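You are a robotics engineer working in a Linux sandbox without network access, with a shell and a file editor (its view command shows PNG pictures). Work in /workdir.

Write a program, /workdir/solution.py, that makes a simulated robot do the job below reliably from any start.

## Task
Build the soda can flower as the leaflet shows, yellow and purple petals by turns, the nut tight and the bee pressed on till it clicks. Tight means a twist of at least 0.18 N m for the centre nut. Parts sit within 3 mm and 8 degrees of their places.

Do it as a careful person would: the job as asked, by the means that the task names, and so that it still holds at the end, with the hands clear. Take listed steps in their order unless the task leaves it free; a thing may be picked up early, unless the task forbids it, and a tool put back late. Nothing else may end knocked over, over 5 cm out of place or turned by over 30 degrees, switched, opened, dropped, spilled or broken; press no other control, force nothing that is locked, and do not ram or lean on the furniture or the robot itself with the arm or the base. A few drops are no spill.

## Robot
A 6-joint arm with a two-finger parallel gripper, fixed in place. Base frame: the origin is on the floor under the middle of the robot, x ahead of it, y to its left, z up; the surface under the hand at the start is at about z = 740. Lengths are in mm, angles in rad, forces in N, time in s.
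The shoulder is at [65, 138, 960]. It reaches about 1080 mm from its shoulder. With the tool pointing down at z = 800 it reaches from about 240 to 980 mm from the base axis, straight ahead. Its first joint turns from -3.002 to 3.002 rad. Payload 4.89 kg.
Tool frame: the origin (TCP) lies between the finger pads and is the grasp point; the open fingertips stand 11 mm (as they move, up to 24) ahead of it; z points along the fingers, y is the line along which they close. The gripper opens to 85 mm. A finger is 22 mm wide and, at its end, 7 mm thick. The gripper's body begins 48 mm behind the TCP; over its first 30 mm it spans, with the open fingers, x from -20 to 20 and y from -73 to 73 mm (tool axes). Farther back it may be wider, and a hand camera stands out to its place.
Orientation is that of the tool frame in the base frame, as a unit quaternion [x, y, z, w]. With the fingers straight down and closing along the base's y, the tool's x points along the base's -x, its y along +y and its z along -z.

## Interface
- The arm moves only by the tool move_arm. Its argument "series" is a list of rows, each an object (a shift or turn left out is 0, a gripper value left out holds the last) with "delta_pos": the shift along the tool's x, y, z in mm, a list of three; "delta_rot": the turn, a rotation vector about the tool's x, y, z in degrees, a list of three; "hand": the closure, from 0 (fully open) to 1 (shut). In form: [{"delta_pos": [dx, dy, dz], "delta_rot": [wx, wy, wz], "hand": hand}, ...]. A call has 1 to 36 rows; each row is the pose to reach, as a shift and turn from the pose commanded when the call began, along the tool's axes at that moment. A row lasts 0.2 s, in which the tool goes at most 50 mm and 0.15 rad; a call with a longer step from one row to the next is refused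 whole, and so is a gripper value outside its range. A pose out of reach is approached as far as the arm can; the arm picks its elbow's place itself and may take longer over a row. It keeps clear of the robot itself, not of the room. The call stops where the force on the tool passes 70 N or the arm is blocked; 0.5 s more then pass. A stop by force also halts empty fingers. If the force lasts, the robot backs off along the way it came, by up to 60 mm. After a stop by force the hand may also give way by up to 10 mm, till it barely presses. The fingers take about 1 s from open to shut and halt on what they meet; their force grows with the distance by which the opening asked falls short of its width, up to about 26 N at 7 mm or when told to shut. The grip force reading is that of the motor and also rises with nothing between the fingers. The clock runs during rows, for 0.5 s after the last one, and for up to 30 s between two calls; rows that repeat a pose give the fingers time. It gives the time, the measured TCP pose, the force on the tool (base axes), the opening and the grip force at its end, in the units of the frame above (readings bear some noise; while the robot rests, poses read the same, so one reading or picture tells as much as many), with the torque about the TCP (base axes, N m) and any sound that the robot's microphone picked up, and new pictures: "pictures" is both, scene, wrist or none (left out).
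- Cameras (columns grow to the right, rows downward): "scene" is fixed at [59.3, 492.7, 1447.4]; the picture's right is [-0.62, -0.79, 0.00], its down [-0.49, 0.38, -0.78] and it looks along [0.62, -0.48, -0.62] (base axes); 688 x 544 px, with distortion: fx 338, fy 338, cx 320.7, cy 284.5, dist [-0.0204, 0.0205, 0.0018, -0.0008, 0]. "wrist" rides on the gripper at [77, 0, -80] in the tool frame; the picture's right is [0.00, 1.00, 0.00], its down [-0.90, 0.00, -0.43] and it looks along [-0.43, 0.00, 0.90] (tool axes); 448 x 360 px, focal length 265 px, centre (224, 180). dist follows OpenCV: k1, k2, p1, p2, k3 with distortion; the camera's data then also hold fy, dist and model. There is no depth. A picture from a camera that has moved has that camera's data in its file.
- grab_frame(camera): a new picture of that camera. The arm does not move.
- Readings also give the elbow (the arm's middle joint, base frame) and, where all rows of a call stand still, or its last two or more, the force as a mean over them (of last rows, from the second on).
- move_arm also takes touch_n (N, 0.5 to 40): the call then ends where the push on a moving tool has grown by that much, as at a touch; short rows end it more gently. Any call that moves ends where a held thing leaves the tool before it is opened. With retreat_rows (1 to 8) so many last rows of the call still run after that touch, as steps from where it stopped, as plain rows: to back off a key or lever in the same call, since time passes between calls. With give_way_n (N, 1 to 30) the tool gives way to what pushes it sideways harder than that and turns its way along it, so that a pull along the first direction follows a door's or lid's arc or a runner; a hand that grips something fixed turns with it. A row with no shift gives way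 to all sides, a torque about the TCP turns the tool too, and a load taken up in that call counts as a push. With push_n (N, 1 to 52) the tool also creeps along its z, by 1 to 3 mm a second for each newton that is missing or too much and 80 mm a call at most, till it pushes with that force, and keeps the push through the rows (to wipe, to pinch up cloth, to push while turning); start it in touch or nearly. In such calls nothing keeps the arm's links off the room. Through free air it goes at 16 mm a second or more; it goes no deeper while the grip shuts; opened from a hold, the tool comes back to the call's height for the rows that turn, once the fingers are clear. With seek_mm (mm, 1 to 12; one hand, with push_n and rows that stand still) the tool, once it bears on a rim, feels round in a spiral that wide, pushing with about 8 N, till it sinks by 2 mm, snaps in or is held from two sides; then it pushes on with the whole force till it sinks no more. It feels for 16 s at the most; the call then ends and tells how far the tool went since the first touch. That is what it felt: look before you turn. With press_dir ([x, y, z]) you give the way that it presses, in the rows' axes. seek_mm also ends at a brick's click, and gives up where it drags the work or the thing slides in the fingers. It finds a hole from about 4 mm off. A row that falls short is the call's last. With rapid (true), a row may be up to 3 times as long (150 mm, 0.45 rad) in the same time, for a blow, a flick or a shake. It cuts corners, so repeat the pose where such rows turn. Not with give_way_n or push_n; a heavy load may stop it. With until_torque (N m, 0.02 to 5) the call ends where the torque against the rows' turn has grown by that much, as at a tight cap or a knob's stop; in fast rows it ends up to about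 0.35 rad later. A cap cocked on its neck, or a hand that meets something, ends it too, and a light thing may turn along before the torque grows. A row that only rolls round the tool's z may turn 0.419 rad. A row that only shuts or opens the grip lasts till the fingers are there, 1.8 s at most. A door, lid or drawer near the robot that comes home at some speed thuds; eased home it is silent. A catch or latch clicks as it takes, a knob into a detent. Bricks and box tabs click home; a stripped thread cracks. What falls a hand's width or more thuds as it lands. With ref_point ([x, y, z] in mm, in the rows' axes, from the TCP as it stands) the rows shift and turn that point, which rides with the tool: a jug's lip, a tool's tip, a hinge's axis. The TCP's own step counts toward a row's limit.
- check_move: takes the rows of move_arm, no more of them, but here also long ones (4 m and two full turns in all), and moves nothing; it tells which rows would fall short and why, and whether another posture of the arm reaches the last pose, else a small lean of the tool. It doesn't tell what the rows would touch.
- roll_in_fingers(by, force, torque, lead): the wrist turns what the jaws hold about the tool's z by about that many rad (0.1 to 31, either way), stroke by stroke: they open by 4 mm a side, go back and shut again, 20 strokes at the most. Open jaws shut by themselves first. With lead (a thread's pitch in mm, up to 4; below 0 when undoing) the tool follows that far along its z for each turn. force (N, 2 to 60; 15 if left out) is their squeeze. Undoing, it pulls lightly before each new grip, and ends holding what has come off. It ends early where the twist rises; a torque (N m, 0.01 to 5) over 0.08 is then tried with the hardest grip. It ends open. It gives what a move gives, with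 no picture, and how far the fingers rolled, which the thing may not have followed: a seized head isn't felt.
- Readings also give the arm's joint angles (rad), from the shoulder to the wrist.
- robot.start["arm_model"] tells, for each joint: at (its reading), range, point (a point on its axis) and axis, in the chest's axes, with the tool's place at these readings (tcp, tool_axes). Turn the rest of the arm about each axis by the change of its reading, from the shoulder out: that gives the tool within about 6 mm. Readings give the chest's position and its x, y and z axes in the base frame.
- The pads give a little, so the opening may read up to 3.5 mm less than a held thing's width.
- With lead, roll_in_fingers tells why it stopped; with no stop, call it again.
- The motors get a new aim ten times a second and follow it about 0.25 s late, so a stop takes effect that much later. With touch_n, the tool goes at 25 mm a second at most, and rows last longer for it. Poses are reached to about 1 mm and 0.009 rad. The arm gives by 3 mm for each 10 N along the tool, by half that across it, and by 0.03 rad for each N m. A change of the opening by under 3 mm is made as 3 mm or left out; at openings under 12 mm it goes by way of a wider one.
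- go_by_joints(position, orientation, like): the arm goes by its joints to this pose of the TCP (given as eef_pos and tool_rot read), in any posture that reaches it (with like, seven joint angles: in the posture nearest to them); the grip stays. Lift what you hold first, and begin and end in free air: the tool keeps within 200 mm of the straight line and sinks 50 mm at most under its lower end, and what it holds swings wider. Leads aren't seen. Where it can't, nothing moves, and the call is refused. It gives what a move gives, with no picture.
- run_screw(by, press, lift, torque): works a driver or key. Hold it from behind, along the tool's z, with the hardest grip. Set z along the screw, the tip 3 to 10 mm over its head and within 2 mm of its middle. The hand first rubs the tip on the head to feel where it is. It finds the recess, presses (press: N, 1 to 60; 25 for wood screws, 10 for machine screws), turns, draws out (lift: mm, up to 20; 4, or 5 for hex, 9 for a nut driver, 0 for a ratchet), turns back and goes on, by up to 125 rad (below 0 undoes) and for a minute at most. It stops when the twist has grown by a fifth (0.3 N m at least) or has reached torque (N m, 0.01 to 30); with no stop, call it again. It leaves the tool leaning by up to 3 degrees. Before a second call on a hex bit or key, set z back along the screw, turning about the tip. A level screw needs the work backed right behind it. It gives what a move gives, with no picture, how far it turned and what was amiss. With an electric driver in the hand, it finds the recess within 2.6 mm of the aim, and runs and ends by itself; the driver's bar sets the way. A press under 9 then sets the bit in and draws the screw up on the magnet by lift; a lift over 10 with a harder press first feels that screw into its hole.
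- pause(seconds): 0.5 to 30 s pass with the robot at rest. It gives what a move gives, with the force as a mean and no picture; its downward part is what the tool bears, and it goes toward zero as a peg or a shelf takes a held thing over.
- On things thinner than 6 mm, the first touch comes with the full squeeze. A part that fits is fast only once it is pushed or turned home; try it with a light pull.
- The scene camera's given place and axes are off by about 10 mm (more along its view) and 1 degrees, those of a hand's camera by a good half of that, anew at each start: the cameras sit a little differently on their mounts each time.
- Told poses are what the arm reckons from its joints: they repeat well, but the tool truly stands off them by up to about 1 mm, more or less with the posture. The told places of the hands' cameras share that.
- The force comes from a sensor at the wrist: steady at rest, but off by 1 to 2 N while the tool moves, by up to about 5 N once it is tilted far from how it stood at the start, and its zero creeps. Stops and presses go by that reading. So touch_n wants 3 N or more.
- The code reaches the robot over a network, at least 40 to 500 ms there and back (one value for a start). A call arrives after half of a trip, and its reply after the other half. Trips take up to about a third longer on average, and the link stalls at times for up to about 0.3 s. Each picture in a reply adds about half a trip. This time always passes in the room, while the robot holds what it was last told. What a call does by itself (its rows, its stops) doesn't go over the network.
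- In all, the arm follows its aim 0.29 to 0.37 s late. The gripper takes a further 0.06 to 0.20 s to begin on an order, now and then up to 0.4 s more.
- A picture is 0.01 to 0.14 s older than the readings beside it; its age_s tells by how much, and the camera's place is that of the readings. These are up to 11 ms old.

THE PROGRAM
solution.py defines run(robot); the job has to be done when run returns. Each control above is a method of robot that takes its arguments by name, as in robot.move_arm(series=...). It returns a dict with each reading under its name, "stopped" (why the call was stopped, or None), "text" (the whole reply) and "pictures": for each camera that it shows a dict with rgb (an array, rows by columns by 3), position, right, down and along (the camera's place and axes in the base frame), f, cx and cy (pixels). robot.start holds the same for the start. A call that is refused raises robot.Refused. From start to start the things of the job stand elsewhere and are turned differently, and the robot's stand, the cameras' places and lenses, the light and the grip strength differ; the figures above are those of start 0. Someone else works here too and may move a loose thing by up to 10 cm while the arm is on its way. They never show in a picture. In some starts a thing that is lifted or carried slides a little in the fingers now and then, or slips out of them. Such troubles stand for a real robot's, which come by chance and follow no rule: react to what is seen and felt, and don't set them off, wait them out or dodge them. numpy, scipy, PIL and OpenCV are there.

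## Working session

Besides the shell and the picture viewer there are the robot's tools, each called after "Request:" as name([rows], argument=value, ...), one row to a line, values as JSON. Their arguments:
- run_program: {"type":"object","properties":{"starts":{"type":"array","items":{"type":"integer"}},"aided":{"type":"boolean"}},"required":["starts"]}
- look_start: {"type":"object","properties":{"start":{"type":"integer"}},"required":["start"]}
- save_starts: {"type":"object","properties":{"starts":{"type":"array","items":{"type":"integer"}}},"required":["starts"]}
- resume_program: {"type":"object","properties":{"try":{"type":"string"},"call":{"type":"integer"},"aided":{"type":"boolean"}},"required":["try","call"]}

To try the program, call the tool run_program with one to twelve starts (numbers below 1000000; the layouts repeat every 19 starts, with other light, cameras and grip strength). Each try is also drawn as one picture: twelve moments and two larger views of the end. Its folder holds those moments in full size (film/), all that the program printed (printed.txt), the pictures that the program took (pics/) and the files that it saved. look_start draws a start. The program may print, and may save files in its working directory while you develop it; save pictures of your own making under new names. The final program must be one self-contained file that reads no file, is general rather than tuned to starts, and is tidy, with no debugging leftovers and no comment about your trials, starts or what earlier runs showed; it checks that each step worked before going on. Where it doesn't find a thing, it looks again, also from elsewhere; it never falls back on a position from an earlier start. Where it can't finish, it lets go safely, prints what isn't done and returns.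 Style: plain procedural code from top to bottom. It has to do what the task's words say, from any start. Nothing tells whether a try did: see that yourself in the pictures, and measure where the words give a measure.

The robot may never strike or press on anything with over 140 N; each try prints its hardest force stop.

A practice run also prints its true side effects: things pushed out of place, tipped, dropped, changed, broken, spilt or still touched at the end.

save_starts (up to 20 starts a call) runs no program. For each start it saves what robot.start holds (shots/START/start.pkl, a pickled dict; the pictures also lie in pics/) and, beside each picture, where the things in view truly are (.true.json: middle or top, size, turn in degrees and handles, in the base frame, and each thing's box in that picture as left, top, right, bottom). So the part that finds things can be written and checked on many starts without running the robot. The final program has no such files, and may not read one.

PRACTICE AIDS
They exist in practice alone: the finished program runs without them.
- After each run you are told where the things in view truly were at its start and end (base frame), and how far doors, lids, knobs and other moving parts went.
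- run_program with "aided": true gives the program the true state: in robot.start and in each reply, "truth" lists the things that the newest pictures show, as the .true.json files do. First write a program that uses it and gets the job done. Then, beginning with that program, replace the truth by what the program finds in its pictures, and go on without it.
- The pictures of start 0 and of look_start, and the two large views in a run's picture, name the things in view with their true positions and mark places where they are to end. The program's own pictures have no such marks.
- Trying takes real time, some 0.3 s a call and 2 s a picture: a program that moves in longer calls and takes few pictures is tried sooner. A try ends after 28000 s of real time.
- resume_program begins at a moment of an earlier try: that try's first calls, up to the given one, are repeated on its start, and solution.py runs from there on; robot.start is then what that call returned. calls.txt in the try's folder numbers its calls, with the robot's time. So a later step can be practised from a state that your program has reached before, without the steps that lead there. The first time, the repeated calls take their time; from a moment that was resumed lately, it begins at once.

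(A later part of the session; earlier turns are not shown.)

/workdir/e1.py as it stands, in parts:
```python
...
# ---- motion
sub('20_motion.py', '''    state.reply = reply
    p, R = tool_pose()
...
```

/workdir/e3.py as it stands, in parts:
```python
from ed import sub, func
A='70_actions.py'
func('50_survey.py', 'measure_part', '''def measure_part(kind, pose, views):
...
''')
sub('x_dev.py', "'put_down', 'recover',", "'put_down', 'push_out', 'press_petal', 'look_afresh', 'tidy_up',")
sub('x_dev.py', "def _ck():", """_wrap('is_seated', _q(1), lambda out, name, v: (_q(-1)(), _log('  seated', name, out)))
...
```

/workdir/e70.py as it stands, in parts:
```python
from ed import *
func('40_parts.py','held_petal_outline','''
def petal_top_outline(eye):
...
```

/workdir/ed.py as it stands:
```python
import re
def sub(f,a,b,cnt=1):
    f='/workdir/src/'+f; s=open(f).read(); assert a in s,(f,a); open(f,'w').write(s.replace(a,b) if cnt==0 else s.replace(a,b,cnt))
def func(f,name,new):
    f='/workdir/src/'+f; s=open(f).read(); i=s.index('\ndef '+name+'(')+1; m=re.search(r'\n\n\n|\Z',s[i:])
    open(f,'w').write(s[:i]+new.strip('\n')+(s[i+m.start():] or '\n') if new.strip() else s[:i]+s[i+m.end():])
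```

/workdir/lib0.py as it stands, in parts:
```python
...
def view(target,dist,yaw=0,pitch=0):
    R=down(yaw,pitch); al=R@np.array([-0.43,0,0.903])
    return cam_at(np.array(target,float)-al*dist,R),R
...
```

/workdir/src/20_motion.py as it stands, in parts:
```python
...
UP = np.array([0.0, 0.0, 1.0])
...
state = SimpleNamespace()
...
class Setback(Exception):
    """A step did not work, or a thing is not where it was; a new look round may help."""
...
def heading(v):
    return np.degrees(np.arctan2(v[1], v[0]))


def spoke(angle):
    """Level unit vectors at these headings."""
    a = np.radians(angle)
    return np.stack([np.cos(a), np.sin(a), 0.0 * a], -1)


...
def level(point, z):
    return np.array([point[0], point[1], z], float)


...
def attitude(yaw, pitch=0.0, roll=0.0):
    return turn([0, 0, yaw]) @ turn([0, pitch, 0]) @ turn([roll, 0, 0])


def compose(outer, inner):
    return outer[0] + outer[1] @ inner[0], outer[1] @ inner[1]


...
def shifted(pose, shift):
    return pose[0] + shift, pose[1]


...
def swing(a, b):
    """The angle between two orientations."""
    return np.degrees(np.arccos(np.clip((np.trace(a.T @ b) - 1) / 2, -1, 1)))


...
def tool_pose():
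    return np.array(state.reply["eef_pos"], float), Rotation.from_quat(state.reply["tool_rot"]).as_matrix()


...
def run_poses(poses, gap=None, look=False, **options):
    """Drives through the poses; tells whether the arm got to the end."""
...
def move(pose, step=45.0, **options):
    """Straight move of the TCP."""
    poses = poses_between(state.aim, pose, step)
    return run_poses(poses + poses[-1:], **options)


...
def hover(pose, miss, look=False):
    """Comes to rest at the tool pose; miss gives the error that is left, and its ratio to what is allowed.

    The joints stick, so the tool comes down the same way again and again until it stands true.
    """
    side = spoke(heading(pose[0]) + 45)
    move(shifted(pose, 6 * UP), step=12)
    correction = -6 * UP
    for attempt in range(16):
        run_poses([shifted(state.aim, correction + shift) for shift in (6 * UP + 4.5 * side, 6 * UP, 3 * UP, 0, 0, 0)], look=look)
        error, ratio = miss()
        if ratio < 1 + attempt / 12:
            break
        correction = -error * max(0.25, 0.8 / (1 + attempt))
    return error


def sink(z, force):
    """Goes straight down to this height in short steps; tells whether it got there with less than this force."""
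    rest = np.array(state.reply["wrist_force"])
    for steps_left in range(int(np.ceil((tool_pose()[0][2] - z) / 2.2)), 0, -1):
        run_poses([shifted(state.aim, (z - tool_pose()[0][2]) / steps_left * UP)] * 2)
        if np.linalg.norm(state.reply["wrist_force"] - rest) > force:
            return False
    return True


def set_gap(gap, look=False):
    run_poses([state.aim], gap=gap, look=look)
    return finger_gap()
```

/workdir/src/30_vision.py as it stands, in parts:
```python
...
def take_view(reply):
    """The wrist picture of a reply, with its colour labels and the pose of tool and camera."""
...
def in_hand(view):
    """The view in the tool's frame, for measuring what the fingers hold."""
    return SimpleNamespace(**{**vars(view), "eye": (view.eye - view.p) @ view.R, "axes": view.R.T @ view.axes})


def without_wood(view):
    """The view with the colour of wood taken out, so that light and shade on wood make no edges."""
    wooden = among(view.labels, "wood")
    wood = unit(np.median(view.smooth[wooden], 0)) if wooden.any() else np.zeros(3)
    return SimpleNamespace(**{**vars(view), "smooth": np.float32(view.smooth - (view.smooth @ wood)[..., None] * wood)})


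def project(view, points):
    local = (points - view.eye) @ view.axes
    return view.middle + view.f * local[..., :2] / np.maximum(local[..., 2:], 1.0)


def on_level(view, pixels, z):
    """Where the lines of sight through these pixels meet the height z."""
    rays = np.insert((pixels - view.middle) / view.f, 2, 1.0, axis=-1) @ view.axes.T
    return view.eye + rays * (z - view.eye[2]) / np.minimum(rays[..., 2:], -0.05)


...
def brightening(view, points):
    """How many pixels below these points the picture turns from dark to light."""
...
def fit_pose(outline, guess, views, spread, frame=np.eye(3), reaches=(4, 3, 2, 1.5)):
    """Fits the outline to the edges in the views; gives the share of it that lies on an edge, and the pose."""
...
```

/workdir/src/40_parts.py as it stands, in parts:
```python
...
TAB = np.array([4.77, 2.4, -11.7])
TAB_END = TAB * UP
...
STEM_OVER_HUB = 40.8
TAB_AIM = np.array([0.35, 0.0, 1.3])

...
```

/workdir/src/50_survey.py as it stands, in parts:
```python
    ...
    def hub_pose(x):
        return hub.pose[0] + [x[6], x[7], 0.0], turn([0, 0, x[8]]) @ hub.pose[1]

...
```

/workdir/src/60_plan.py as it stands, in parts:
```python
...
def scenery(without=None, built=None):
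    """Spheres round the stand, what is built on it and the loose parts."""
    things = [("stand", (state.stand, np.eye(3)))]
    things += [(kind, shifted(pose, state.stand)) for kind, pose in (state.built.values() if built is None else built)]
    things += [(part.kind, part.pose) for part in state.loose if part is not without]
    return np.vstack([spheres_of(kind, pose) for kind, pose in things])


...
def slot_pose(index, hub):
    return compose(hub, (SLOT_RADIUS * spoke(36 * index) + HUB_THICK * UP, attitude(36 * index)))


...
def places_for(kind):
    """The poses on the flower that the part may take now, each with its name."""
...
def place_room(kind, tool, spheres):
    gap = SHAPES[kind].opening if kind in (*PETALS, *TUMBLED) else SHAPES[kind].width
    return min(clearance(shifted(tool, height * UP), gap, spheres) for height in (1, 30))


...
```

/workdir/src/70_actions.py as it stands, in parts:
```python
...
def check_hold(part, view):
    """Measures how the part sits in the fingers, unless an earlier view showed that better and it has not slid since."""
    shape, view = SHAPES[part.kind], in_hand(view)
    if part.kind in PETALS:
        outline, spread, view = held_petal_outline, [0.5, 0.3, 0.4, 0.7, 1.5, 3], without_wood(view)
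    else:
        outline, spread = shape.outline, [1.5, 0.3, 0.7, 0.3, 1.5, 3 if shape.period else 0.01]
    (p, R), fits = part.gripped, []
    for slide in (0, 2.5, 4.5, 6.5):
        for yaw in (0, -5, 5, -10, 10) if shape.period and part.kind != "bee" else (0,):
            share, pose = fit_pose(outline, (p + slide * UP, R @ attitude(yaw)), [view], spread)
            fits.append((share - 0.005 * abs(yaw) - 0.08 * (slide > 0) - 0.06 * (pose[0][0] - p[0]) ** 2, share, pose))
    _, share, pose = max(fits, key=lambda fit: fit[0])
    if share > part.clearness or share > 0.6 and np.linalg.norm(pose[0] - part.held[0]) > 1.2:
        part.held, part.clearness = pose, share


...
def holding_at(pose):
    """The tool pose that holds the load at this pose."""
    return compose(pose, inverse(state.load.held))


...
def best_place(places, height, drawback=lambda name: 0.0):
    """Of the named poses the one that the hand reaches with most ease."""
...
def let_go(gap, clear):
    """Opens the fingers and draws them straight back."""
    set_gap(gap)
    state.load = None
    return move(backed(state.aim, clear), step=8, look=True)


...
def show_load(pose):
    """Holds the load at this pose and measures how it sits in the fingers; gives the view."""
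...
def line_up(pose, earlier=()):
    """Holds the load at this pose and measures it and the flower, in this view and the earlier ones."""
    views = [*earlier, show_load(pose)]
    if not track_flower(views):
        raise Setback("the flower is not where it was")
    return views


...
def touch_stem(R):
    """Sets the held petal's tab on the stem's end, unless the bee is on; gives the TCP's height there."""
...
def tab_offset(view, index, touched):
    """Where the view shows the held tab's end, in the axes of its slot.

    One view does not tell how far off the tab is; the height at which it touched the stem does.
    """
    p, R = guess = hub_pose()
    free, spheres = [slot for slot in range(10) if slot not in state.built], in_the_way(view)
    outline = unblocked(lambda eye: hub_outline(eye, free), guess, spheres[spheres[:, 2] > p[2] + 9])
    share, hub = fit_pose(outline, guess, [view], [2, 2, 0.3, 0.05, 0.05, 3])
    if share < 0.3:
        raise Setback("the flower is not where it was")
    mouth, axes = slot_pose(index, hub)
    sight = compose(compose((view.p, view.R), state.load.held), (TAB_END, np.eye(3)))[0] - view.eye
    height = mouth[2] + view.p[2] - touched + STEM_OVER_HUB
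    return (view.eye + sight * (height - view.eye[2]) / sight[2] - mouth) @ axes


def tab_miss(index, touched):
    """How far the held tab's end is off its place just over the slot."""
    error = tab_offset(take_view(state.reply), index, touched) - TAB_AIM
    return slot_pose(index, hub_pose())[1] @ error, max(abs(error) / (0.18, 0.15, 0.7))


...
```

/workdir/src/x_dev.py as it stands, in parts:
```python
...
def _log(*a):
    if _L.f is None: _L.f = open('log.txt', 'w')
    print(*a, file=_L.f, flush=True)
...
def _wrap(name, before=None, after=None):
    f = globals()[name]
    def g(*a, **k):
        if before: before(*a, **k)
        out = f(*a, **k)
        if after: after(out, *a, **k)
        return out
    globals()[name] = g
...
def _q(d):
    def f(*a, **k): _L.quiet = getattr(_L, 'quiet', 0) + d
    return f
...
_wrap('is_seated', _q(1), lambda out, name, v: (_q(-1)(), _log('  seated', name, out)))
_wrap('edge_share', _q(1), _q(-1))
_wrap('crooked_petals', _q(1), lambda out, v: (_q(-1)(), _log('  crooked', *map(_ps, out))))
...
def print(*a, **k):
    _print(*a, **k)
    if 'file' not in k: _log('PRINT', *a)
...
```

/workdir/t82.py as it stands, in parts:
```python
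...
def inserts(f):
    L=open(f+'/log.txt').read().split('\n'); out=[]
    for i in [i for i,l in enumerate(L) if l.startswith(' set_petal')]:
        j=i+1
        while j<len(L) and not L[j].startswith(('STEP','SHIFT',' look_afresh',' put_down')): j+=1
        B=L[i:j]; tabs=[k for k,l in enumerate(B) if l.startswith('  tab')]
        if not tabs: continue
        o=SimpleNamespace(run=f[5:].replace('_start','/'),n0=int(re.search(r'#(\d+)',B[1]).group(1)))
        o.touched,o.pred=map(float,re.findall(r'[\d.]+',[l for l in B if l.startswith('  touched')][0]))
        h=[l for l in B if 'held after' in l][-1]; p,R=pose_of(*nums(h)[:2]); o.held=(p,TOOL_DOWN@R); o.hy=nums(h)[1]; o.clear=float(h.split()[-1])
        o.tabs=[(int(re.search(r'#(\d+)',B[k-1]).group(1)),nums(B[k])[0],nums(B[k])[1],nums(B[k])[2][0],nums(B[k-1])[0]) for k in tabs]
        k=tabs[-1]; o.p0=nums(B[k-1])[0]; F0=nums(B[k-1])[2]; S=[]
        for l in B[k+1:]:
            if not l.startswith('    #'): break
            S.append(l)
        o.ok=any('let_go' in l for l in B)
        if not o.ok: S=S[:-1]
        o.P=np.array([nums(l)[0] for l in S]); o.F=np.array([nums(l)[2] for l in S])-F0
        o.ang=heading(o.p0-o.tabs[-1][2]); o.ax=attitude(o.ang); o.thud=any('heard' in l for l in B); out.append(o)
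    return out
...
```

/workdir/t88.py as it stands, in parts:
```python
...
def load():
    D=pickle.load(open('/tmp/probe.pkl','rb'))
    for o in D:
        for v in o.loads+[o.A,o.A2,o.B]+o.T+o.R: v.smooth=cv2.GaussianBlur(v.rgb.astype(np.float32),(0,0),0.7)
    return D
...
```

```bash
cd /workdir && cat > e71.py <<'EOF'
from ed import *
sub('40_parts.py','TAB_AIM = np.array([0.35, 0.0, 1.3])','TAB_AIM = np.array([0.17, 0.02, 1.3])')
func('20_motion.py','sink','''
def sink(z, force):
    """Goes straight down to this height in short steps; tells whether it got there with less than this force."""
    rest = np.array(state.reply["wrist_force"])
    for steps_left in range(int(np.ceil((state.aim[0][2] - z) / 2.2)), 0, -1):
        run_poses([shifted(state.aim, (z - state.aim[0][2]) / steps_left * UP)] * 2)
        if np.linalg.norm(state.reply["wrist_force"] - rest) > force:
            return False
    if tool_pose()[0][2] > z + 0.65:
        run_poses([shifted(state.aim, -0.6 * UP)] * 2)
    return True
''')
sub('20_motion.py','for attempt in range(16):','for attempt in range(24):')
sub('20_motion.py','if ratio < 1 + attempt / 12:','if ratio < 1 + attempt / 18:')
sub('70_actions.py','''    if share > part.clearness or share > 0.6 and np.linalg.norm(pose[0] - part.held[0]) > 1.2:
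        part.held, part.clearness = pose, share
''','''    if share > part.clearness or share > 0.6 and differs(pose, part.held):
        part.held, part.clearness = pose, share


def differs(a, b):
    return np.linalg.norm(a[0] - b[0]) > 1.2 or swing(a[1], b[1]) > 2.5


def has_shifted(petal, view):
    """Whether the view shows that the held petal has turned or slid since it was measured."""
    (p, R), view, fits = petal.held, without_wood(in_hand(view)), []
    for slide, yaw in [(0, yaw) for yaw in (0, -3, 3, -6, 6, -10, 10)] + [(2.5, 0), (5, 0)]:
        share, pose = fit_pose(petal_top_outline, (p + slide * UP, R @ attitude(yaw)), [view], [0.3, 0.1, 0.2, 0.2, 0.3, 3])
        fits.append((share - 0.1 * (slide > 0), pose))
    return differs(max(fits, key=lambda fit: fit[0])[1], petal.held)
''')
sub('70_actions.py','''    sight = compose(compose((view.p, view.R), state.load.held), (TAB_END, np.eye(3)))[0] - view.eye
    height = mouth[2] + view.p[2] - touched + STEM_OVER_HUB
    return (view.eye + sight * (height - view.eye[2]) / sight[2] - mouth) @ axes
''','''    p, R = compose((view.p, view.R), state.load.held)
    near_edge = np.array([(x, np.sign((view.eye - p) @ R[:, 1]) * TAB[1], TAB[2]) for x in np.linspace(-3, 3, 13)])
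    pixel = project(view, p + R @ TAB_END) + [0, brightening(view, p + near_edge @ R.T) - 0.1]
    return (on_level(view, pixel, mouth[2] + view.p[2] - touched + STEM_OVER_HUB) - mouth) @ axes
''')
func('70_actions.py','set_petal','''
def size_up(petal):
    """Measures the held petal and the hub from several sides; gives the free slot of its colour that it is to go into."""
    index, seat = best_place(places_for(petal.kind), 0, imbalance)
    for angle in (0, -50, 50, 180):
        pose = shifted(seat, 55 * spoke(36 * index + angle + heading(hub_pose()[1][:, 0])) + 62 * UP)
        if petal.clearness < 0.75 and place_room(petal.kind, holding_at(pose), scenery()) > 5:
            show_load(pose)
    views, across = [], seat[1][:, 1]
    for shift in (45 * UP + 22 * across, 45 * UP - 22 * across, 62 * UP):
        views = line_up(shifted(slot_pose(index, hub_pose()), shift), views)
    if petal.clearness < 0.4 or np.linalg.norm(petal.held[0] - petal.gripped[0]) > 3.5:
        raise Setback("the " + petal.kind + " petal has slid in the fingers")
    return index


def set_petal(petal):
    """Lowers the held petal's tab into a slot without touching the hub, which would shake out the others."""
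    for _ in range(4):
        index = size_up(petal)
        seat = slot_pose(index, hub_pose())
        touched = touch_stem(seat[1])
        p, R = holding_at(shifted(seat, seat[1] @ TAB_AIM))
        move((level(p, touched + 8), R), step=20)
        hover((level(p, touched - STEM_OVER_HUB + TAB_AIM[2]), R), lambda: tab_miss(index, touched), look=True)
        if not has_shifted(petal, take_view(state.reply)):
            break
        move(shifted(state.aim, 20 * UP), step=5)
        petal.clearness = 0.3
    else:
        raise Setback("the " + petal.kind + " petal does not sit still in the fingers")
    if not sink(touched - STEM_OVER_HUB + TAB[2] + 0.4, 1.7):
        move(shifted(state.aim, 20 * UP), step=3)
        raise Setback("the " + petal.kind + " petal did not go into its slot")
    state.built[index] = petal.kind, shifted(slot_pose(index, hub_pose()), -state.stand)
    let_go(18.5, 30)
''')
sub('x_dev.py',"_wrap('edge_share'","_wrap('has_shifted', _q(1), lambda out, *a: (_q(-1)(), _log('  shifted', out)))\n_wrap('edge_share'")
EOF
python3 e71.py && cat > t92.py <<'EOF'
from t82 import *
M=[]
for f in sys.argv[1:]:
    for o in inserts(f):
        if o.ok: M.append((np.linalg.norm(o.F,axis=1).max(),o.thud))
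M=np.array(M); print(np.sort(M[:,0]).round(1))
EOF
python3 t92.py runs/062_start*
```

```text
[0.3 0.4 0.4 0.4 0.5 0.5 0.5 0.5 0.5 0.5 0.5 0.5 0.5 0.5 0.6 0.6 0.6 0.6
 0.6 0.6 0.6 0.6 0.6 0.6 0.6 0.7 0.7 0.7 0.7 0.7 0.7 0.7 0.7 0.7 0.7 0.7
 0.7 0.7 0.7 0.8 0.8 0.8 0.8 0.8 0.8 0.8 0.8 0.8 0.8 0.8 0.8 0.8 0.8 0.8
 0.8 0.9 0.9 0.9 0.9 0.9 0.9 0.9 0.9 0.9 0.9 0.9 0.9 0.9 0.9 0.9 0.9 0.9
 1.  1.  1.  1.  1.  1.  1.  1.  1.  1.  1.  1.  1.  1.1 1.1 1.1 1.1 1.1
 1.1 1.1 1.1 1.2 1.2 1.2 1.2 1.2 1.2 1.2 1.3 1.3 1.3 1.3 1.4 1.4 1.4 1.5
 1.5 1.5 1.7 1.7 1.8 1.8]
```

```bash
cd /workdir && cat > t92.py <<'EOF'
from t82 import *
for f in sys.argv[1:]:
    for o in inserts(f):
        n=np.linalg.norm(o.F,axis=1)
        if n.max()>1.25: print(o.run,o.n0,'ok ' if o.ok else 'ABT',n.round(1),'Fz',o.F[:,2].round(1),'z',(o.P[:,2]-(o.touched-40.8)).round(1),'THUD'*o.thud)
EOF
python3 t92.py runs/062_start*
```

```text
062/57 218 ABT [0.6 2. ] Fz [0.4 1.5] z [-1.  -2.5] 
062/57 357 ABT [0.4 0.8 3.5] Fz [0.  0.1 3.5] z [-0.6 -2.6 -3.8] 
062/57 657 ABT [0.5 0.7 2.4] Fz [-0.3  0.6  2. ] z [-0.5 -2.3 -4.3] 
062/58 385 ABT [0.3 0.6 2.2] Fz [0.2 0.4 2.1] z [-0.6 -2.5 -3.8] 
062/58 520 ok  [0.9 1.2 1.8 0.6 0.8 0.5] Fz [-0.5  0.   1.1 -0.4 -0.4 -0.5] z [ -1.5  -2.9  -4.4  -7.3  -9.5 -10.4] THUD
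062/58 559 ok  [0.5 1.1 0.8 1.3 0.7 0.7] Fz [0.4 0.8 0.8 1.3 0.4 0.6] z [ -0.8  -2.8  -4.7  -6.7  -9.9 -10.6] 
062/59 199 ok  [0.6 1.6 0.8 1.7 0.8 0.5] Fz [0.5 1.1 0.7 1.  0.7 0.5] z [ -0.3  -2.4  -5.2  -7.1  -9.2 -11. ] 
062/59 234 ok  [1.  0.7 1.3 1.1 1.3 0.9] Fz [-1.  -0.5 -1.  -1.  -1.3 -0.8] z [ -0.9  -2.9  -5.1  -6.9  -8.8 -10.9] 
062/59 271 ABT [0.4 1.5 3.1] Fz [-0.1  1.   1.9] z [-0.6 -2.4 -3.5] 
062/60 206 ok  [1.1 1.1 1.  1.4 1.5 1.2] Fz [-0.5 -0.2 -0.1  0.1  0.2 -0.6] z [ -0.1  -3.2  -5.1  -7.1  -9.  -11.1] 
062/60 243 ok  [0.7 0.7 1.5 1.1 1.5 1.3] Fz [0.6 0.6 0.9 0.5 0.9 1. ] z [ -0.8  -2.7  -5.6  -7.4  -9.5 -10.3] 
062/60 280 ok  [0.7 1.4 0.5 0.8 0.2 0.5] Fz [-0.5  0.4  0.2  0.   0.  -0.3] z [ -1.3  -3.   -5.2  -7.   -8.8 -10.7] 
062/60 361 ok  [0.7 1.1 0.8 0.3 1.3 1.4] Fz [-0.2 -0.6 -0.4 -0.1 -0.7 -1.3] z [ -0.9  -2.8  -4.9  -6.9  -8.7 -11.9] 
062/60 434 ok  [1.  0.4 0.7 0.7 1.3 1.2] Fz [0.6 0.4 0.6 0.  0.3 0.4] z [ -1.1  -3.   -5.2  -7.2  -9.4 -10.3] 
062/68 617 ABT [0.2 0.4 2.6] Fz [0.  0.2 2.1] z [-0.5 -2.8 -4.1] 
062/71 399 ok  [0.5 0.8 1.5 0.5 0.5 0.6] Fz [0.4 0.7 1.4 0.5 0.2 0.5] z [ -0.9  -2.8  -4.7  -6.6  -9.5 -10.5] 
062/71 569 ok  [0.6 0.6 1.8 0.6 0.8 0.8] Fz [-0.2  0.1  1.2  0.  -0.6 -0.6] z [ -1.   -2.6  -4.1  -7.4  -9.2 -10.9] THUD
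062/71 811 ok  [0.2 0.8 0.4 1.3 1.  0.9] Fz [-0.2 -0.3  0.  -0.7 -0.3 -0.3] z [ -0.6  -2.7  -5.4  -7.   -9.1 -11. ] 
062/74 176 ok  [0.5 0.9 0.5 0.9 1.4 0.9] Fz [0.3 0.5 0.1 0.1 0.6 0.8] z [ -0.6  -2.5  -5.2  -7.1  -9.1 -10.9] 
062/75 275 ok  [0.3 1.2 0.5 0.8 1.1 1.7] Fz [ 0.   0.1  0.1 -0.6 -0.3 -0.4] z [ -1.   -3.   -4.9  -6.9  -9.1 -11.2] 
```

```bash
cd /workdir && cat > e72.py <<'EOF'
from ed import *
func('20_motion.py','sink','''
def sink(heights, force):
    """Goes straight down by way of these heights; tells whether it got there with less than this force."""
    rest = np.array(state.reply["wrist_force"])
    for z in heights:
        run_poses([(level(state.aim[0], z), state.aim[1])] * 2)
        if np.linalg.norm(state.reply["wrist_force"] - rest) > force:
            return False
    return True
''')
sub('70_actions.py','''    if not sink(touched - STEM_OVER_HUB + TAB[2] + 0.4, 1.7):
        move(shifted(state.aim, 20 * UP), step=3)
        raise Setback("the " + petal.kind + " petal did not go into its slot")
''','''    mouth = touched - STEM_OVER_HUB
    if not (sink(mouth - np.array([0.6, 2.5, 3.8, 5.1]), 1.7) and sink(mouth - np.array([7.2, 9.3, 11.3]), 3)):
        move(shifted(state.aim, 20 * UP), step=3)
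        raise Setback("the " + petal.kind + " petal did not go into its slot")
    if tool_pose()[0][2] > mouth + TAB[2] + 1:
        sink([state.aim[0][2] - 0.6], 3)
''')
EOF
python3 e72.py; cat s.sh; grep -n "PRINT\|^STEP\|^SHIFT\|heard" runs/062_start68/log.txt | cut -c1-170 | sed -n 14,60p
```

```text
#!/bin/bash
# s.sh RUN/START from to : log lines between calls
awk -v a=$2 -v b=$3 '/^    #/{n=substr($1,2)+0} n>=a&&n<=b' /workdir/runs/${1/\//_start}/log.txt | grep -v "fit[0-9]" | sed 's/truth.*//' | cut -c1-${4:-125}; echo
476:PRINT Setback: the petal's tab did not meet the stem where it should
481:    #252 588s move  (439.6 -296.0 966.1) (-78 7 -6) F (0.3 -0.3 0.1) g 0.0  stopped in row 10: the held thing left the tool; the commanded pose is now the measured on
482:PRINT Setback: the yellow slipped out of the fingers
513:SHIFT petal on its side (326.3 -391.8 746.0)(107.2 -13.2 -90.9) #273
560:SHIFT petal on its side (410.4 -622.8 748.1)(-76.9 -13.7 -88.6) #288
608:SHIFT petal on its side (382.0 -667.1 746.1)(40.0 -13.8 -90.2) #304
655:STEP 0 yellow #319
717:STEP 0 yellow #356
774:STEP 0 yellow #390
833:STEP 0 yellow #425
896:STEP 4 yellow #462
957:STEP 1 purple #498
1023:STEP 1 purple #537
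1086:STEP 1 purple #574
1143:STEP 1 purple #608
1205:PRINT Setback: the purple petal did not go into its slot
1274:STEP 0 yellow #696
1287:PRINT Setback: the fingers met something at the yellow
1337:STEP 0 yellow #739
1350:PRINT Setback: the fingers met something at the yellow
1409:STEP 0 yellow #788
1422:PRINT Setback: the fingers met something at the yellow
1487:STEP 0 yellow #841
1500:PRINT Setback: the fingers met something at the yellow
1565:STEP 0 yellow #895
1579:PRINT Setback: the fingers met something at the yellow
1644:STEP 0 yellow #949
1657:PRINT Setback: the fingers met something at the yellow
1717:STEP 0 yellow #999
1730:PRINT Setback: the fingers met something at the yellow
1731:PRINT Stopped because the fingers met something at the yellow
1732:PRINT Not done: yellow, yellow, purple, purple, purple, purple, dome, nut, bee
```

```bash
cd /workdir && ./s.sh 062/68 615 745 150 | cut -c1-150 | grep -v "^    #6[2-8].*PIC *$" | head -70; ./s.sh 062/68 235 256; cat show.py | head -30
```

```text
    #615 1335s move  (346.7 231.5 796.6) (-53 -0 -23) F (0.8 -0.4 0.3) g 12.7  
    #616 1336s move  (346.6 231.4 827.1) (-53 -0 -23) F (0.4 -0.1 0.5) g 12.7  
 set_petal
    #617 1340s move  (470.8 1.3 987.5) (3 0 -0) F (-0.4 0.5 0.0) g 12.7  
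    #618 1341s move  (470.8 1.2 987.6) (3 0 -0) F (-0.3 0.4 -0.2) g 12.7 PIC 
  held before (0.2 0.0 32.5)(89.8 -0.1 -0.3)
  held after  (-0.0 0.0 32.4)(89.9 -0.1 0.2) 0.58 0.56
    #619 1343s move  (514.1 -16.5 987.5) (3 -0 -0) F (-0.5 0.3 0.4) g 12.7  
  held after  (-0.0 -0.1 32.4)(89.2 -0.1 0.1) 0.71 0.71
    #621 1346s move  (429.8 -20.7 987.6) (4 -0 -0) F (0.2 0.1 0.1) g 12.7  
  held after  (-0.0 -0.1 32.4)(89.2 -0.1 0.1) 0.48 0.71
    #623 1349s move  (477.1 -108.9 987.9) (4 0 -0) F (-0.3 -0.1 0.4) g 12.7  
  held after  (-0.0 -0.1 32.4)(89.2 -0.1 0.1) 0.46 0.71
    #625 1353s move  (452.0 -55.0 970.3) (4 -0 0) F (-0.4 0.0 0.9) g 12.7  
  held after  (-0.0 -0.1 32.4)(89.2 -0.1 0.1) 0.40 0.71
  track True (476.3 -97.6 879.1)(57.1 0.0 0.0) 
    #627 1355s move  (495.8 -52.1 970.4) (4 -0 0) F (-0.5 -0.1 0.4) g 12.7  
  held after  (-0.0 -0.1 32.4)(89.2 -0.1 0.1) 0.69 0.71
  track True (476.4 -97.9 878.9)(58.1 0.0 0.0) 
    #629 1358s move  (472.7 -53.9 987.5) (5 0 -0) F (-0.1 -0.2 0.0) g 12.7  
  held after  (-0.0 -0.1 32.4)(89.2 -0.1 0.1) 0.56 0.71
  track True (476.4 -97.8 878.9)(58.0 0.0 0.0) 
    #631 1361s move  (476.5 -97.6 986.3) (5 0 -0) F (-0.2 0.6 0.4) g 12.7  
    #632 1362s move T (476.6 -97.0 977.2) (5 -0 -0) F (0.3 0.0 1.0) g 12.7  stopped in row 5: the force on the tool changed by as much as was asked; t
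    #633 1364s move  (476.6 -97.1 977.2) (5 -0 -0) F (-0.2 0.2 3.2) g 12.7  
    #634 1365s move  (476.7 -97.1 977.2) (5 -0 -0) F (-0.2 0.3 3.4) g 12.7  
    #635 1366s move  (476.0 -97.9 985.8) (5 0 0) F (-0.1 0.0 0.0) g 12.7  
  touched 977.20 predicted 978.12
    #636 1368s move  (472.7 -53.6 985.0) (5 -0 0) F (-0.5 -0.6 0.8) g 12.7  
    #637 1370s move  (472.9 -53.9 943.7) (5 -0 0) F (0.0 -0.2 0.6) g 12.7  
  tab (0.57 0.41 0.90) 0.92 (476.2 -98.1 878.9)(57.4 -0.0 -0.0)
  tab (0.39 0.81 1.70) 0.90 (476.1 -98.3 878.9)(57.4 -0.0 -0.0)
  tab (0.31 0.23 1.30) 0.92 (476.0 -98.0 878.9)(57.3 -0.0 -0.0)
  tab (0.55 0.09 1.60) 0.92 (476.0 -98.1 878.9)(57.2 -0.0 -0.0)
    #642 1379s move  (474.0 -53.5 935.9) (5 -0 0) F (-0.5 -0.3 0.8) g 12.7  
    #643 1381s move  (473.9 -53.7 933.6) (5 -0 -0) F (-0.4 -0.5 1.0) g 12.7  
    #644 1382s move  (473.8 -54.2 932.3) (5 -0 -0) F (-0.1 -1.6 2.9) g 12.7  
    #645 1384s move  (473.8 -53.9 951.2) (5 -0 0) F (-0.5 0.0 0.2) g 12.7  
PRINT Setback: the purple petal did not go into its slot
    #646 1386s move  (473.9 -54.0 981.6) (5 -0 0) F (-0.5 0.0 0.2) g 12.7  
    #647 1387s move  (473.6 -53.5 1060.1) (5 0 -0) F (-0.3 -0.1 0.0) g 12.7  
 put_down
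  resting (585.7 -386.0 753.6)(-40.0 22.0 0.0)
    #648 1394s move  (593.7 -394.4 823.5) (-129 0 -22) F (0.0 -0.5 1.2) g 12.7  
    #649 1395s move  (594.2 -393.8 797.5) (-129 -0 -22) F (0.0 -0.7 1.6) g 12.7  
    #650 1397s move T (594.4 -394.2 783.7) (-130 -0 -22) F (0.1 -0.5 1.2) g 12.7  
 let_go
    #651 1398s move  (594.4 -394.2 783.7) (-130 -0 -22) F (0.1 -0.5 1.4) g 18.3  
  look_at (616.1 -411.5 750.0) purple(584.3 -385.8 752.2)(-39.6 22.7 -1.6)0.91
 look_afresh
    #655 1409s move  (603.9 -411.5 861.8) (0 -6 0) F (-0.5 0.3 -0.4) g 85.3  
    #656 1411s move  (603.8 -411.3 1060.1) (0 -0 0) F (-0.3 -0.1 0.2) g 85.3  
 find_flower
  track True (475.6 -97.8 879.0)(54.5 0.0 0.0) 
  slots ..y.y..py.
  stock dom(718 -253 740)0.85 nut(558 -524 740)0.95 bee(736 -16 740)0.80 yel(599 196 752)0.94 pur(675 200 760)0.96 pur(585 -386 753)0.95
 look_closer
  look_at (553.6 -819.3 746.2) False
  closer missing ['yellow', 'purple', 'petal on its side', 'overturned petal']
    #690 1515s move  (346.9 -9.3 915.4) (-40 -6 -0) F (-0.1 0.5 0.0) g 85.3 PIC 
    #691 1518s move  (301.9 -177.6 898.7) (20 -18 -0) F (-0.4 0.1 0.0) g 85.3 PIC 
    #692 1522s move  (457.9 -287.5 898.2) (80 -18 0) F (-0.7 0.0 0.6) g 85.3 PIC 
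    #693 1530s move  (580.3 -193.6 1010.2) (-136 1 -6) F (-0.7 -0.3 0.4) g 85.3  
    #694 1534s move  (615.9 -165.6 915.8) (160 -6 -0) F (-0.2 -0.2 0.9) g 85.3 PIC 
  stock dom(718 -253 740)0.85 nut(558 -524 740)0.94 bee(736 -16 740)0.80 yel(599 196 752)0.95 pur(674 200 759)0.96 pur(585 -386 753)0.95
 look_closer
    #695 1546s move  (542.2 -811.1 935.0) (160 18 0) F (-0.2 0.5 -0.3) g 85.3 PIC 
    #696 1554s move  (474.6 -749.8 905.2) (-40 -18 0) F (-0.1 0.3 -0.1) g 85.3 PIC 
  look_at (552.5 -815.0 746.6) False
  closer missing ['yellow', 'purple', 'petal on its side', 'overturned petal']
    #235 564s move  (528.3 -13.9 988.5) (-32 0 -0) F (-0.1 0.2 -0.3) g 12.7  
    #236 565s move  (528.2 -13.8 988.5) (-32 0 -0) F (-0.2 0.1 -0.4) g 12.7 PIC 
  held before (-0.3 0.0 32.1)(89.7 0.1 -0.2)
  held after  (-0.6 -0.1 32.0)(96.9 0.2 1.5) 0.75 0.75
    #237 567s move  (552.5 -52.0 988.7) (-39 -2 1) F (-0.2 0.1 -0.2) g 12.7  
    #238 568s move  (552.4 -51.9 988.8) (-39 -2 1) F (0.0 -0.1 -0.4) g 12.7 PIC 
  held after  (-0.7 -0.1 32.1)(97.7 0.1 2.0) 0.82 0.82
    #239 569s move  (479.3 -47.1 971.1) (-40 -2 0) F (0.3 0.2 -0.1) g 12.7  
    #240 570s move  (479.5 -47.1 971.0) (-40 -2 0) F (0.2 0.3 0.0) g 12.7 PIC 
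  held after  (-0.7 -0.1 32.1)(97.7 0.1 2.0) 0.47 0.82
  track True (476.4 -97.6 879.4)(58.0 0.0 0.0) 
    #241 572s move  (516.9 -71.1 969.9) (-40 -2 0) F (-0.2 0.1 -0.3) g 12.7  
    #242 573s move  (516.8 -70.9 970.1) (-40 -2 0) F (-0.1 0.2 -0.3) g 12.7 PIC 
  held after  (-0.7 -0.1 32.1)(97.6 0.0 2.0) 0.87 0.87
  track True (476.4 -97.8 879.2)(57.7 0.0 0.0) 
    #243 574s move  (498.6 -59.7 987.1) (-40 -2 0) F (0.1 -0.3 0.1) g 12.7  
    #244 575s move  (498.7 -59.8 987.0) (-40 -2 0) F (0.1 -0.3 0.1) g 12.7 PIC 
  held after  (-0.7 -0.1 32.1)(97.6 0.0 2.0) 0.71 0.87
  track True (476.4 -97.8 879.2)(57.8 0.0 0.0) 
    #245 577s move  (474.3 -97.0 986.3) (-40 -2 0) F (0.3 0.1 -0.2) g 12.7  
    #246 579s move T (475.0 -97.3 982.2) (-40 -2 0) F (0.1 -0.2 0.4) g 12.7  stopped in row 4: the force on the tool changed 
    #247 580s move  (474.9 -97.2 982.2) (-40 -2 0) F (-0.4 0.2 2.8) g 12.7  
    #248 581s move  (474.9 -97.2 982.2) (-40 -2 0) F (-0.7 0.5 5.3) g 12.7  
    #249 582s move  (475.6 -96.5 984.7) (-40 -2 0) F (0.1 0.2 0.2) g 12.7  
PRINT Setback: the petal's tab did not meet the stem where it should
    #250 584s move  (474.2 -96.1 1014.9) (-40 -2 0) F (0.1 0.2 -0.4) g 12.7  
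    #251 585s move  (473.7 -95.9 1059.8) (-40 -0 -0) F (0.0 0.2 -0.5) g 12.7  
 put_down
  resting (375.7 -596.0 753.6)(-40.0 22.0 0.0)
    #252 588s move  (439.6 -296.0 966.1) (-78 7 -6) F (0.3 -0.3 0.1) g 0.0  stopped in row 10: the held thing left the tool; 
PRINT Setback: the yellow slipped out of the fingers
 look_afresh
    #253 589s move  (443.3 -298.8 996.0) (-78 6 -6) F (-0.3 -0.3 0.0) g 0.0  
    #254 591s move  (443.0 -298.9 1060.2) (-78 0 0) F (-0.1 0.0 -0.4) g 0.0  
    #255 594s move  (469.4 280.2 1035.3) (-0 12 -0) F (0.4 -0.5 -0.1) g 85.3 PIC 
    #256 597s move  (469.1 79.8 1035.0) (-0 12 -0) F (0.5 -0.2 0.4) g 85.3 PIC 

import sys,glob,pickle,numpy as np,cv2
from tl import sheet
# show.py run ncol scale n1 n2 ... [--box x0 y0 x1 y1] [--plain]
a=sys.argv[1:]; box=None; plain='--plain' in a
if plain: a.remove('--plain')
if '--box' in a: i=a.index('--box'); box=list(map(int,a[i+1:i+5])); del a[i:i+5]
d=glob.glob('runs/'+a[0].replace('/','_start'))[0]; ncol=int(a[1]); s=float(a[2]); ims=[]
for n in map(int,a[3:]):
    r=pickle.load(open(f'{d}/r{n:03d}.pkl','rb')); im=cv2.imdecode(r['pictures']['wrist']['rgb'],1)
    x0,y0,x1,y1=box or (0,0,448,360)
    im=cv2.resize(im[y0:y1,x0:x1],None,fx=s,fy=s,interpolation=cv2.INTER_CUBIC if s>1 else cv2.INTER_AREA)
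    if not plain:
        for f in sorted(glob.glob(f'{d}/f{n:03d}_*.pkl'))+sorted(glob.glob(f'{d}/f{n+1:03d}_*.pkl')):
            for m,px in pickle.load(open(f,'rb')):
                if m==n:
                    for u,v in (px-[x0,y0]+.5)*s-.5: cv2.circle(im,(int(round(u)),int(round(v))),1,(255,0,0),-1)
    ims.append(im)
sheet(ims,ncol,'v/a.png',1,False,a[3:])
```

```bash
cd /workdir && sed -n 1274,1290p runs/062_start68/log.txt | cut -c1-170; grep -n "PIC" runs/062_start68/log.txt | sed -n '/#69[7-9]\|#70[0-6]/p' | cut -c1-60; grep -c . runs/062_start68/printed.txt; grep -n -A1 "^ pick yellow" runs/062_start68/log.txt | grep pick | tail -8
```

```text
STEP 0 yellow #696
 pick yellow (598.9 196.2 752.3)(134.9 20.9 0.3)
    #697 1561s move  (555.5 212.1 821.5) (40 -18 -0) F (-0.2 0.2 0.6) g 85.3 PIC 
    #698 1563s move  (575.5 219.9 839.4) (45 0 -21) F (0.0 0.3 -0.7) g 60.3 PIC 
   fit176 share 0.91 (600.0 196.2 751.7)(135.3 22.5 -0.6) moved (1.1 0.0 -0.6) (-0.5 -1.8 0.7)
   fit177 share 0.91 (599.9 196.2 751.7)(135.2 22.6 -0.6) moved (0.7 -1.6 -1.6) (1.7 -0.8 0.2)
  recheck 0.93 
    #699 1566s move  (573.6 220.4 837.3) (46 -0 -23) F (0.3 0.4 -0.4) g 18.3  
    #700 1567s move  (584.6 210.7 801.9) (46 -1 -23) F (0.1 0.6 -0.3) g 18.3 PIC 
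   fit178 share 0.89 (600.0 196.3 751.7)(135.3 22.4 -0.9) moved (0.0 0.0 -0.0) (0.2 -0.1 0.1)
   fit179 share 0.89 (600.0 196.3 751.7)(135.3 22.4 -0.9) moved (-0.6 -1.8 0.1) (2.0 -1.0 1.0)
  recheck 0.93 
    #701 1569s move T (589.6 205.7 787.3) (45 -1 -22) F (0.2 0.4 -0.3) g 18.3  stopped in row 5: the force on the tool changed by as much as was asked; the commanded pose
PRINT Setback: the fingers met something at the yellow
 look_afresh
    #702 1570s move  (580.5 213.7 815.0) (45 -1 -22) F (0.2 0.6 -0.8) g 18.3  
    #703 1573s move  (580.0 213.3 1060.5) (46 -0 -0) F (-0.3 -0.2 -0.4) g 18.3  
1276:    #697 1561s move  (555.5 212.1 821.5) (40 -18 -0) F 
1277:    #698 1563s move  (575.5 219.9 839.4) (45 0 -21) F (
1282:    #700 1567s move  (584.6 210.7 801.9) (46 -1 -23) F 
1291:    #704 1575s move  (467.8 279.5 1035.5) (-0 12 -0) F 
1292:    #705 1577s move  (469.1 79.8 1035.5) (0 12 0) F (0.
1293:    #706 1580s move  (468.5 -120.6 1035.2) (0 12 0) F (
14
897: pick yellow (387.7 -629.1 752.1)(-77.6 22.9 0.2)
1275: pick yellow (598.9 196.2 752.3)(134.9 20.9 0.3)
1338: pick yellow (599.1 196.2 753.1)(134.6 23.2 -0.5)
1410: pick yellow (599.3 195.9 752.1)(134.8 21.7 -0.2)
1488: pick yellow (599.1 196.1 752.5)(134.8 22.0 0.0)
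1566: pick yellow (599.3 196.0 752.6)(134.7 21.6 0.2)
1645: pick yellow (599.1 196.1 752.7)(134.7 22.1 0.3)
1718: pick yellow (599.1 195.9 751.8)(134.7 21.1 0.3)
```

```bash
cd /workdir && python3 show.py 062/68 3 2 697 698 700 --box 100 60 350 300; grep "T (" runs/062_start68/log.txt | tail -7 | cut -c1-90
```

```text
    #701 1569s move T (589.6 205.7 787.3) (45 -1 -22) F (0.2 0.4 -0.3) g 18.3  stopped in 
    #744 1712s move T (589.7 205.8 787.0) (-135 -0 23) F (0.4 0.4 -0.3) g 18.3  stopped in
    #793 1890s move T (589.2 206.1 786.4) (46 -1 -22) F (0.4 0.7 0.2) g 18.1  stopped in r
    #846 2076s move T (589.4 206.0 786.5) (-135 -0 23) F (0.0 0.2 1.0) g 18.3  stopped in 
    #901 2278s move T (589.6 206.1 786.6) (45 -0 -23) F (-0.1 0.6 0.5) g 18.8  stopped in 
    #954 2477s move T (589.7 206.2 786.2) (-135 -1 23) F (0.1 0.3 0.9) g 18.3  stopped in 
    #1004 2648s move T (589.3 205.9 785.9) (46 -1 -23) F (-0.1 0.4 0.2) g 18.1  stopped in
```

View /workdir/v/a.png

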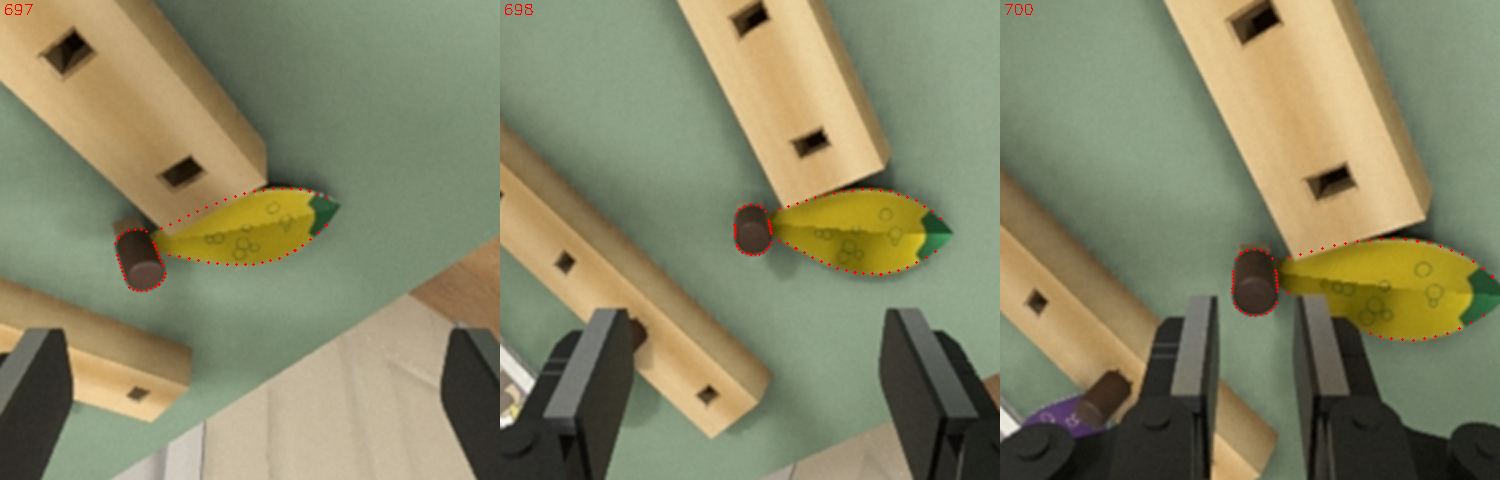

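```bash
cd /workdir && grep -n "PRINT\|^STEP\|^SHIFT\|heard\|push_out\|look_at.*[a-z](" runs/062_start74/log.txt | cut -c1-130 | sed -n 12,60p; grep -n "PRINT\|^SHIFT\|heard" runs/062_start57/log.txt | cut -c1-130
```

```text
442:STEP 0 yellow #242
507:STEP 4 yellow #280
566:STEP 4 yellow #315
625:STEP 1 purple #350
684:    #386 772s move  (773.4 -160.4 956.0) (14 -0 0) F (-0.2 0.2 -1.1) g 18.9 PIC  heard: thud
690:STEP 0 yellow #388
691:PRINT Setback: no yellow is in sight
719:  look_at (882.5 -162.3 746.0) petal on its side(881.6 -166.1 746.7)(19.8 -13.4 -90.8)0.79
722:  look_at (726.8 -225.7 747.2) petal on its side(724.5 -226.7 747.1)(-68.1 -13.9 -92.2)0.67
760:  look_at (881.2 -163.7 747.4) petal on its side(881.8 -165.8 747.2)(19.7 -14.0 -91.8)0.78
763:  look_at (726.4 -224.6 747.7) petal on its side(724.6 -227.1 747.1)(-67.2 -13.9 -91.2)0.78
785:SHIFT petal on its side (881.8 -165.8 747.2)(19.7 -14.0 -91.8) #456
786: push_out
796:  look_at (887.9 -131.1 750.0) petal on its side(882.5 -134.5 746.7)(26.4 -12.2 -89.6)0.62
797:SHIFT petal on its side (724.6 -227.1 747.1)(-67.2 -13.9 -91.2) #465
798: push_out
808:PRINT Setback: a part is not where it was left
836:  look_at (881.6 -133.8 745.7) petal on its side(881.4 -135.1 747.2)(36.5 -14.8 -90.2)0.76
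839:  look_at (698.2 -285.5 747.0) petal on its side(698.9 -287.7 746.5)(13.2 -13.3 -90.6)0.71
872:  look_at (881.5 -132.4 748.2) petal on its side(881.4 -135.0 747.2)(35.9 -12.6 -90.8)0.73
875:  look_at (697.8 -285.1 747.2) petal on its side(698.9 -287.7 746.4)(13.4 -13.6 -90.6)0.64
891:SHIFT petal on its side (698.9 -287.7 746.4)(13.4 -13.6 -90.6) #533
937:  look_at (501.7 -471.3 750.0) yellow(501.9 -469.1 752.3)(-37.7 22.7 0.2)0.93
938:SHIFT petal on its side (881.4 -135.0 747.2)(35.9 -12.6 -90.8) #548
939: push_out
946:PRINT Setback: a part is not where it was left
975:  look_at (870.3 -104.7 746.1) petal on its side(871.4 -104.8 747.1)(-114.6 -14.6 91.3)0.65
1014:  look_at (869.6 -103.1 748.7) petal on its side(871.3 -105.2 746.4)(-114.1 -14.2 92.1)0.66
1030:SHIFT petal on its side (871.3 -105.2 746.4)(-114.1 -14.2 92.1) #615
1031: push_out
1032:PRINT Setback: the arm found no way through
1060:  look_at (869.9 -104.5 746.2) petal on its side(871.6 -105.3 746.7)(-114.3 -13.8 92.0)0.66
1095:  look_at (869.5 -104.2 747.3) petal on its side(871.4 -105.0 747.2)(-114.9 -14.5 90.8)0.64
1104:SHIFT petal on its side (871.4 -105.0 747.2)(-114.9 -14.5 90.8) #668
1105: push_out
1113:PRINT Setback: a part is not where it was left
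1142:  look_at (863.3 -91.3 746.1) petal on its side(864.7 -91.5 747.5)(-102.4 -12.9 90.9)0.68
1155:  look_at (682.6 -750.7 746.0) petal on its side(683.7 -787.0 746.9)(-179.8 -15.4 89.1)0.36
1158:SHIFT petal on its side (864.7 -91.5 747.5)(-102.4 -12.9 90.9) #705
1159: push_out
1168:  look_at (845.6 16.8 750.0) petal on its side(836.1 -62.3 746.8)(-26.0 -13.8 89.5)0.46
1169:SHIFT petal on its side (683.7 -787.0 746.9)(-179.8 -15.4 89.1) #713
1170: push_out
1171:PRINT Setback: the petal on its side cannot be reached where it lies
1199:  look_at (839.2 -61.3 745.8) petal on its side(837.0 -58.8 747.2)(-23.4 -14.3 91.3)0.37
1238:  look_at (838.0 -61.9 747.7) petal on its side(837.2 -58.9 746.9)(-23.4 -15.6 91.2)0.42
1248:SHIFT petal on its side (837.2 -58.9 746.9)(-23.4 -15.6 91.2) #770
1249: push_out
1258:  look_at (843.3 -93.4 750.0) petal on its side(844.3 -80.2 745.4)(153.7 -12.5 -89.2)0.39
35:SHIFT nut (540.5 60.8 739.9)(0.0 0.0 0.0) #22
52:    #30 79s move  (347.4 231.9 873.3) (28 0 -0) F (0.2 0.3 0.0) g 0.0  stopped in row 17: the held thing left the tool; the com
53:PRINT Setback: the nut slipped out of the fingers
440:PRINT Setback: the yellow petal did not go into its slot
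671:PRINT Setback: the yellow petal did not go into its slot
1095:SHIFT purple (835.0 274.3 753.2)(-26.5 23.4 0.6) #633
1191:PRINT Setback: the purple petal did not go into its slot
1449:    #841 1812s move T (490.2 37.6 773.2) (-6 -0 -0) F (0.4 -0.7 0.2) g 65.9   heard: thud, thud, thud, thud
1469:    #855 1836s move  (642.0 -8.4 958.5) (-29 -1 -0) F (-1.9 0.4 11.8) g 47.7   heard: snap
1480:PRINT Setback: no yellow is in sight
1570:SHIFT overturned petal (515.1 186.1 756.9)(-15.7 0.6 -179.9) #925
1615:    #940 2153s move  (345.8 243.8 831.9) (80 -6 0) F (0.5 -0.2 -0.2) g 85.1 PIC  heard: thud
1617:SHIFT petal on its side (354.9 216.4 746.8)(78.0 -13.4 -90.8) #940
1664:SHIFT petal on its side (529.5 224.8 746.9)(153.7 -13.5 90.3) #955
1703:PRINT Setback: the petal on its side slipped out of the fingers
1797:SHIFT petal on its side (415.4 -323.9 746.4)(-45.0 -14.4 90.5) #1033
1844:SHIFT petal on its side (422.1 -149.8 746.4)(25.5 -14.0 90.5) #1048
1892:SHIFT petal on its side (775.2 100.3 745.8)(-14.6 -13.8 -91.8) #1064
1902:SHIFT petal on its side (544.7 -55.6 746.4)(125.9 -13.2 89.7) #1071
1913:PRINT Setback: a part is not where it was left
2015:SHIFT petal on its side (513.8 -41.5 747.0)(112.7 -12.3 91.2) #1155
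2035:PRINT Setback: the hand met something over the petal on its side
2129:SHIFT petal on its side (513.7 -41.6 746.5)(112.7 -13.1 91.0) #1229
2150:PRINT Setback: the hand met something over the petal on its side
2231:SHIFT petal on its side (513.7 -41.6 746.7)(112.7 -12.4 90.8) #1295
2251:PRINT Setback: the hand met something over the petal on its side
2334:SHIFT petal on its side (513.7 -41.8 746.7)(112.6 -13.1 90.9) #1361
2354:PRINT Setback: the hand met something over the petal on its side
2442:SHIFT petal on its side (513.7 -41.6 746.4)(112.6 -13.4 91.0) #1431
2462:PRINT Setback: the hand met something over the petal on its side
2463:PRINT Stopped because the hand met something over the petal on its side
2464:PRINT Not done: yellow, yellow, yellow, purple, purple, purple, purple
```

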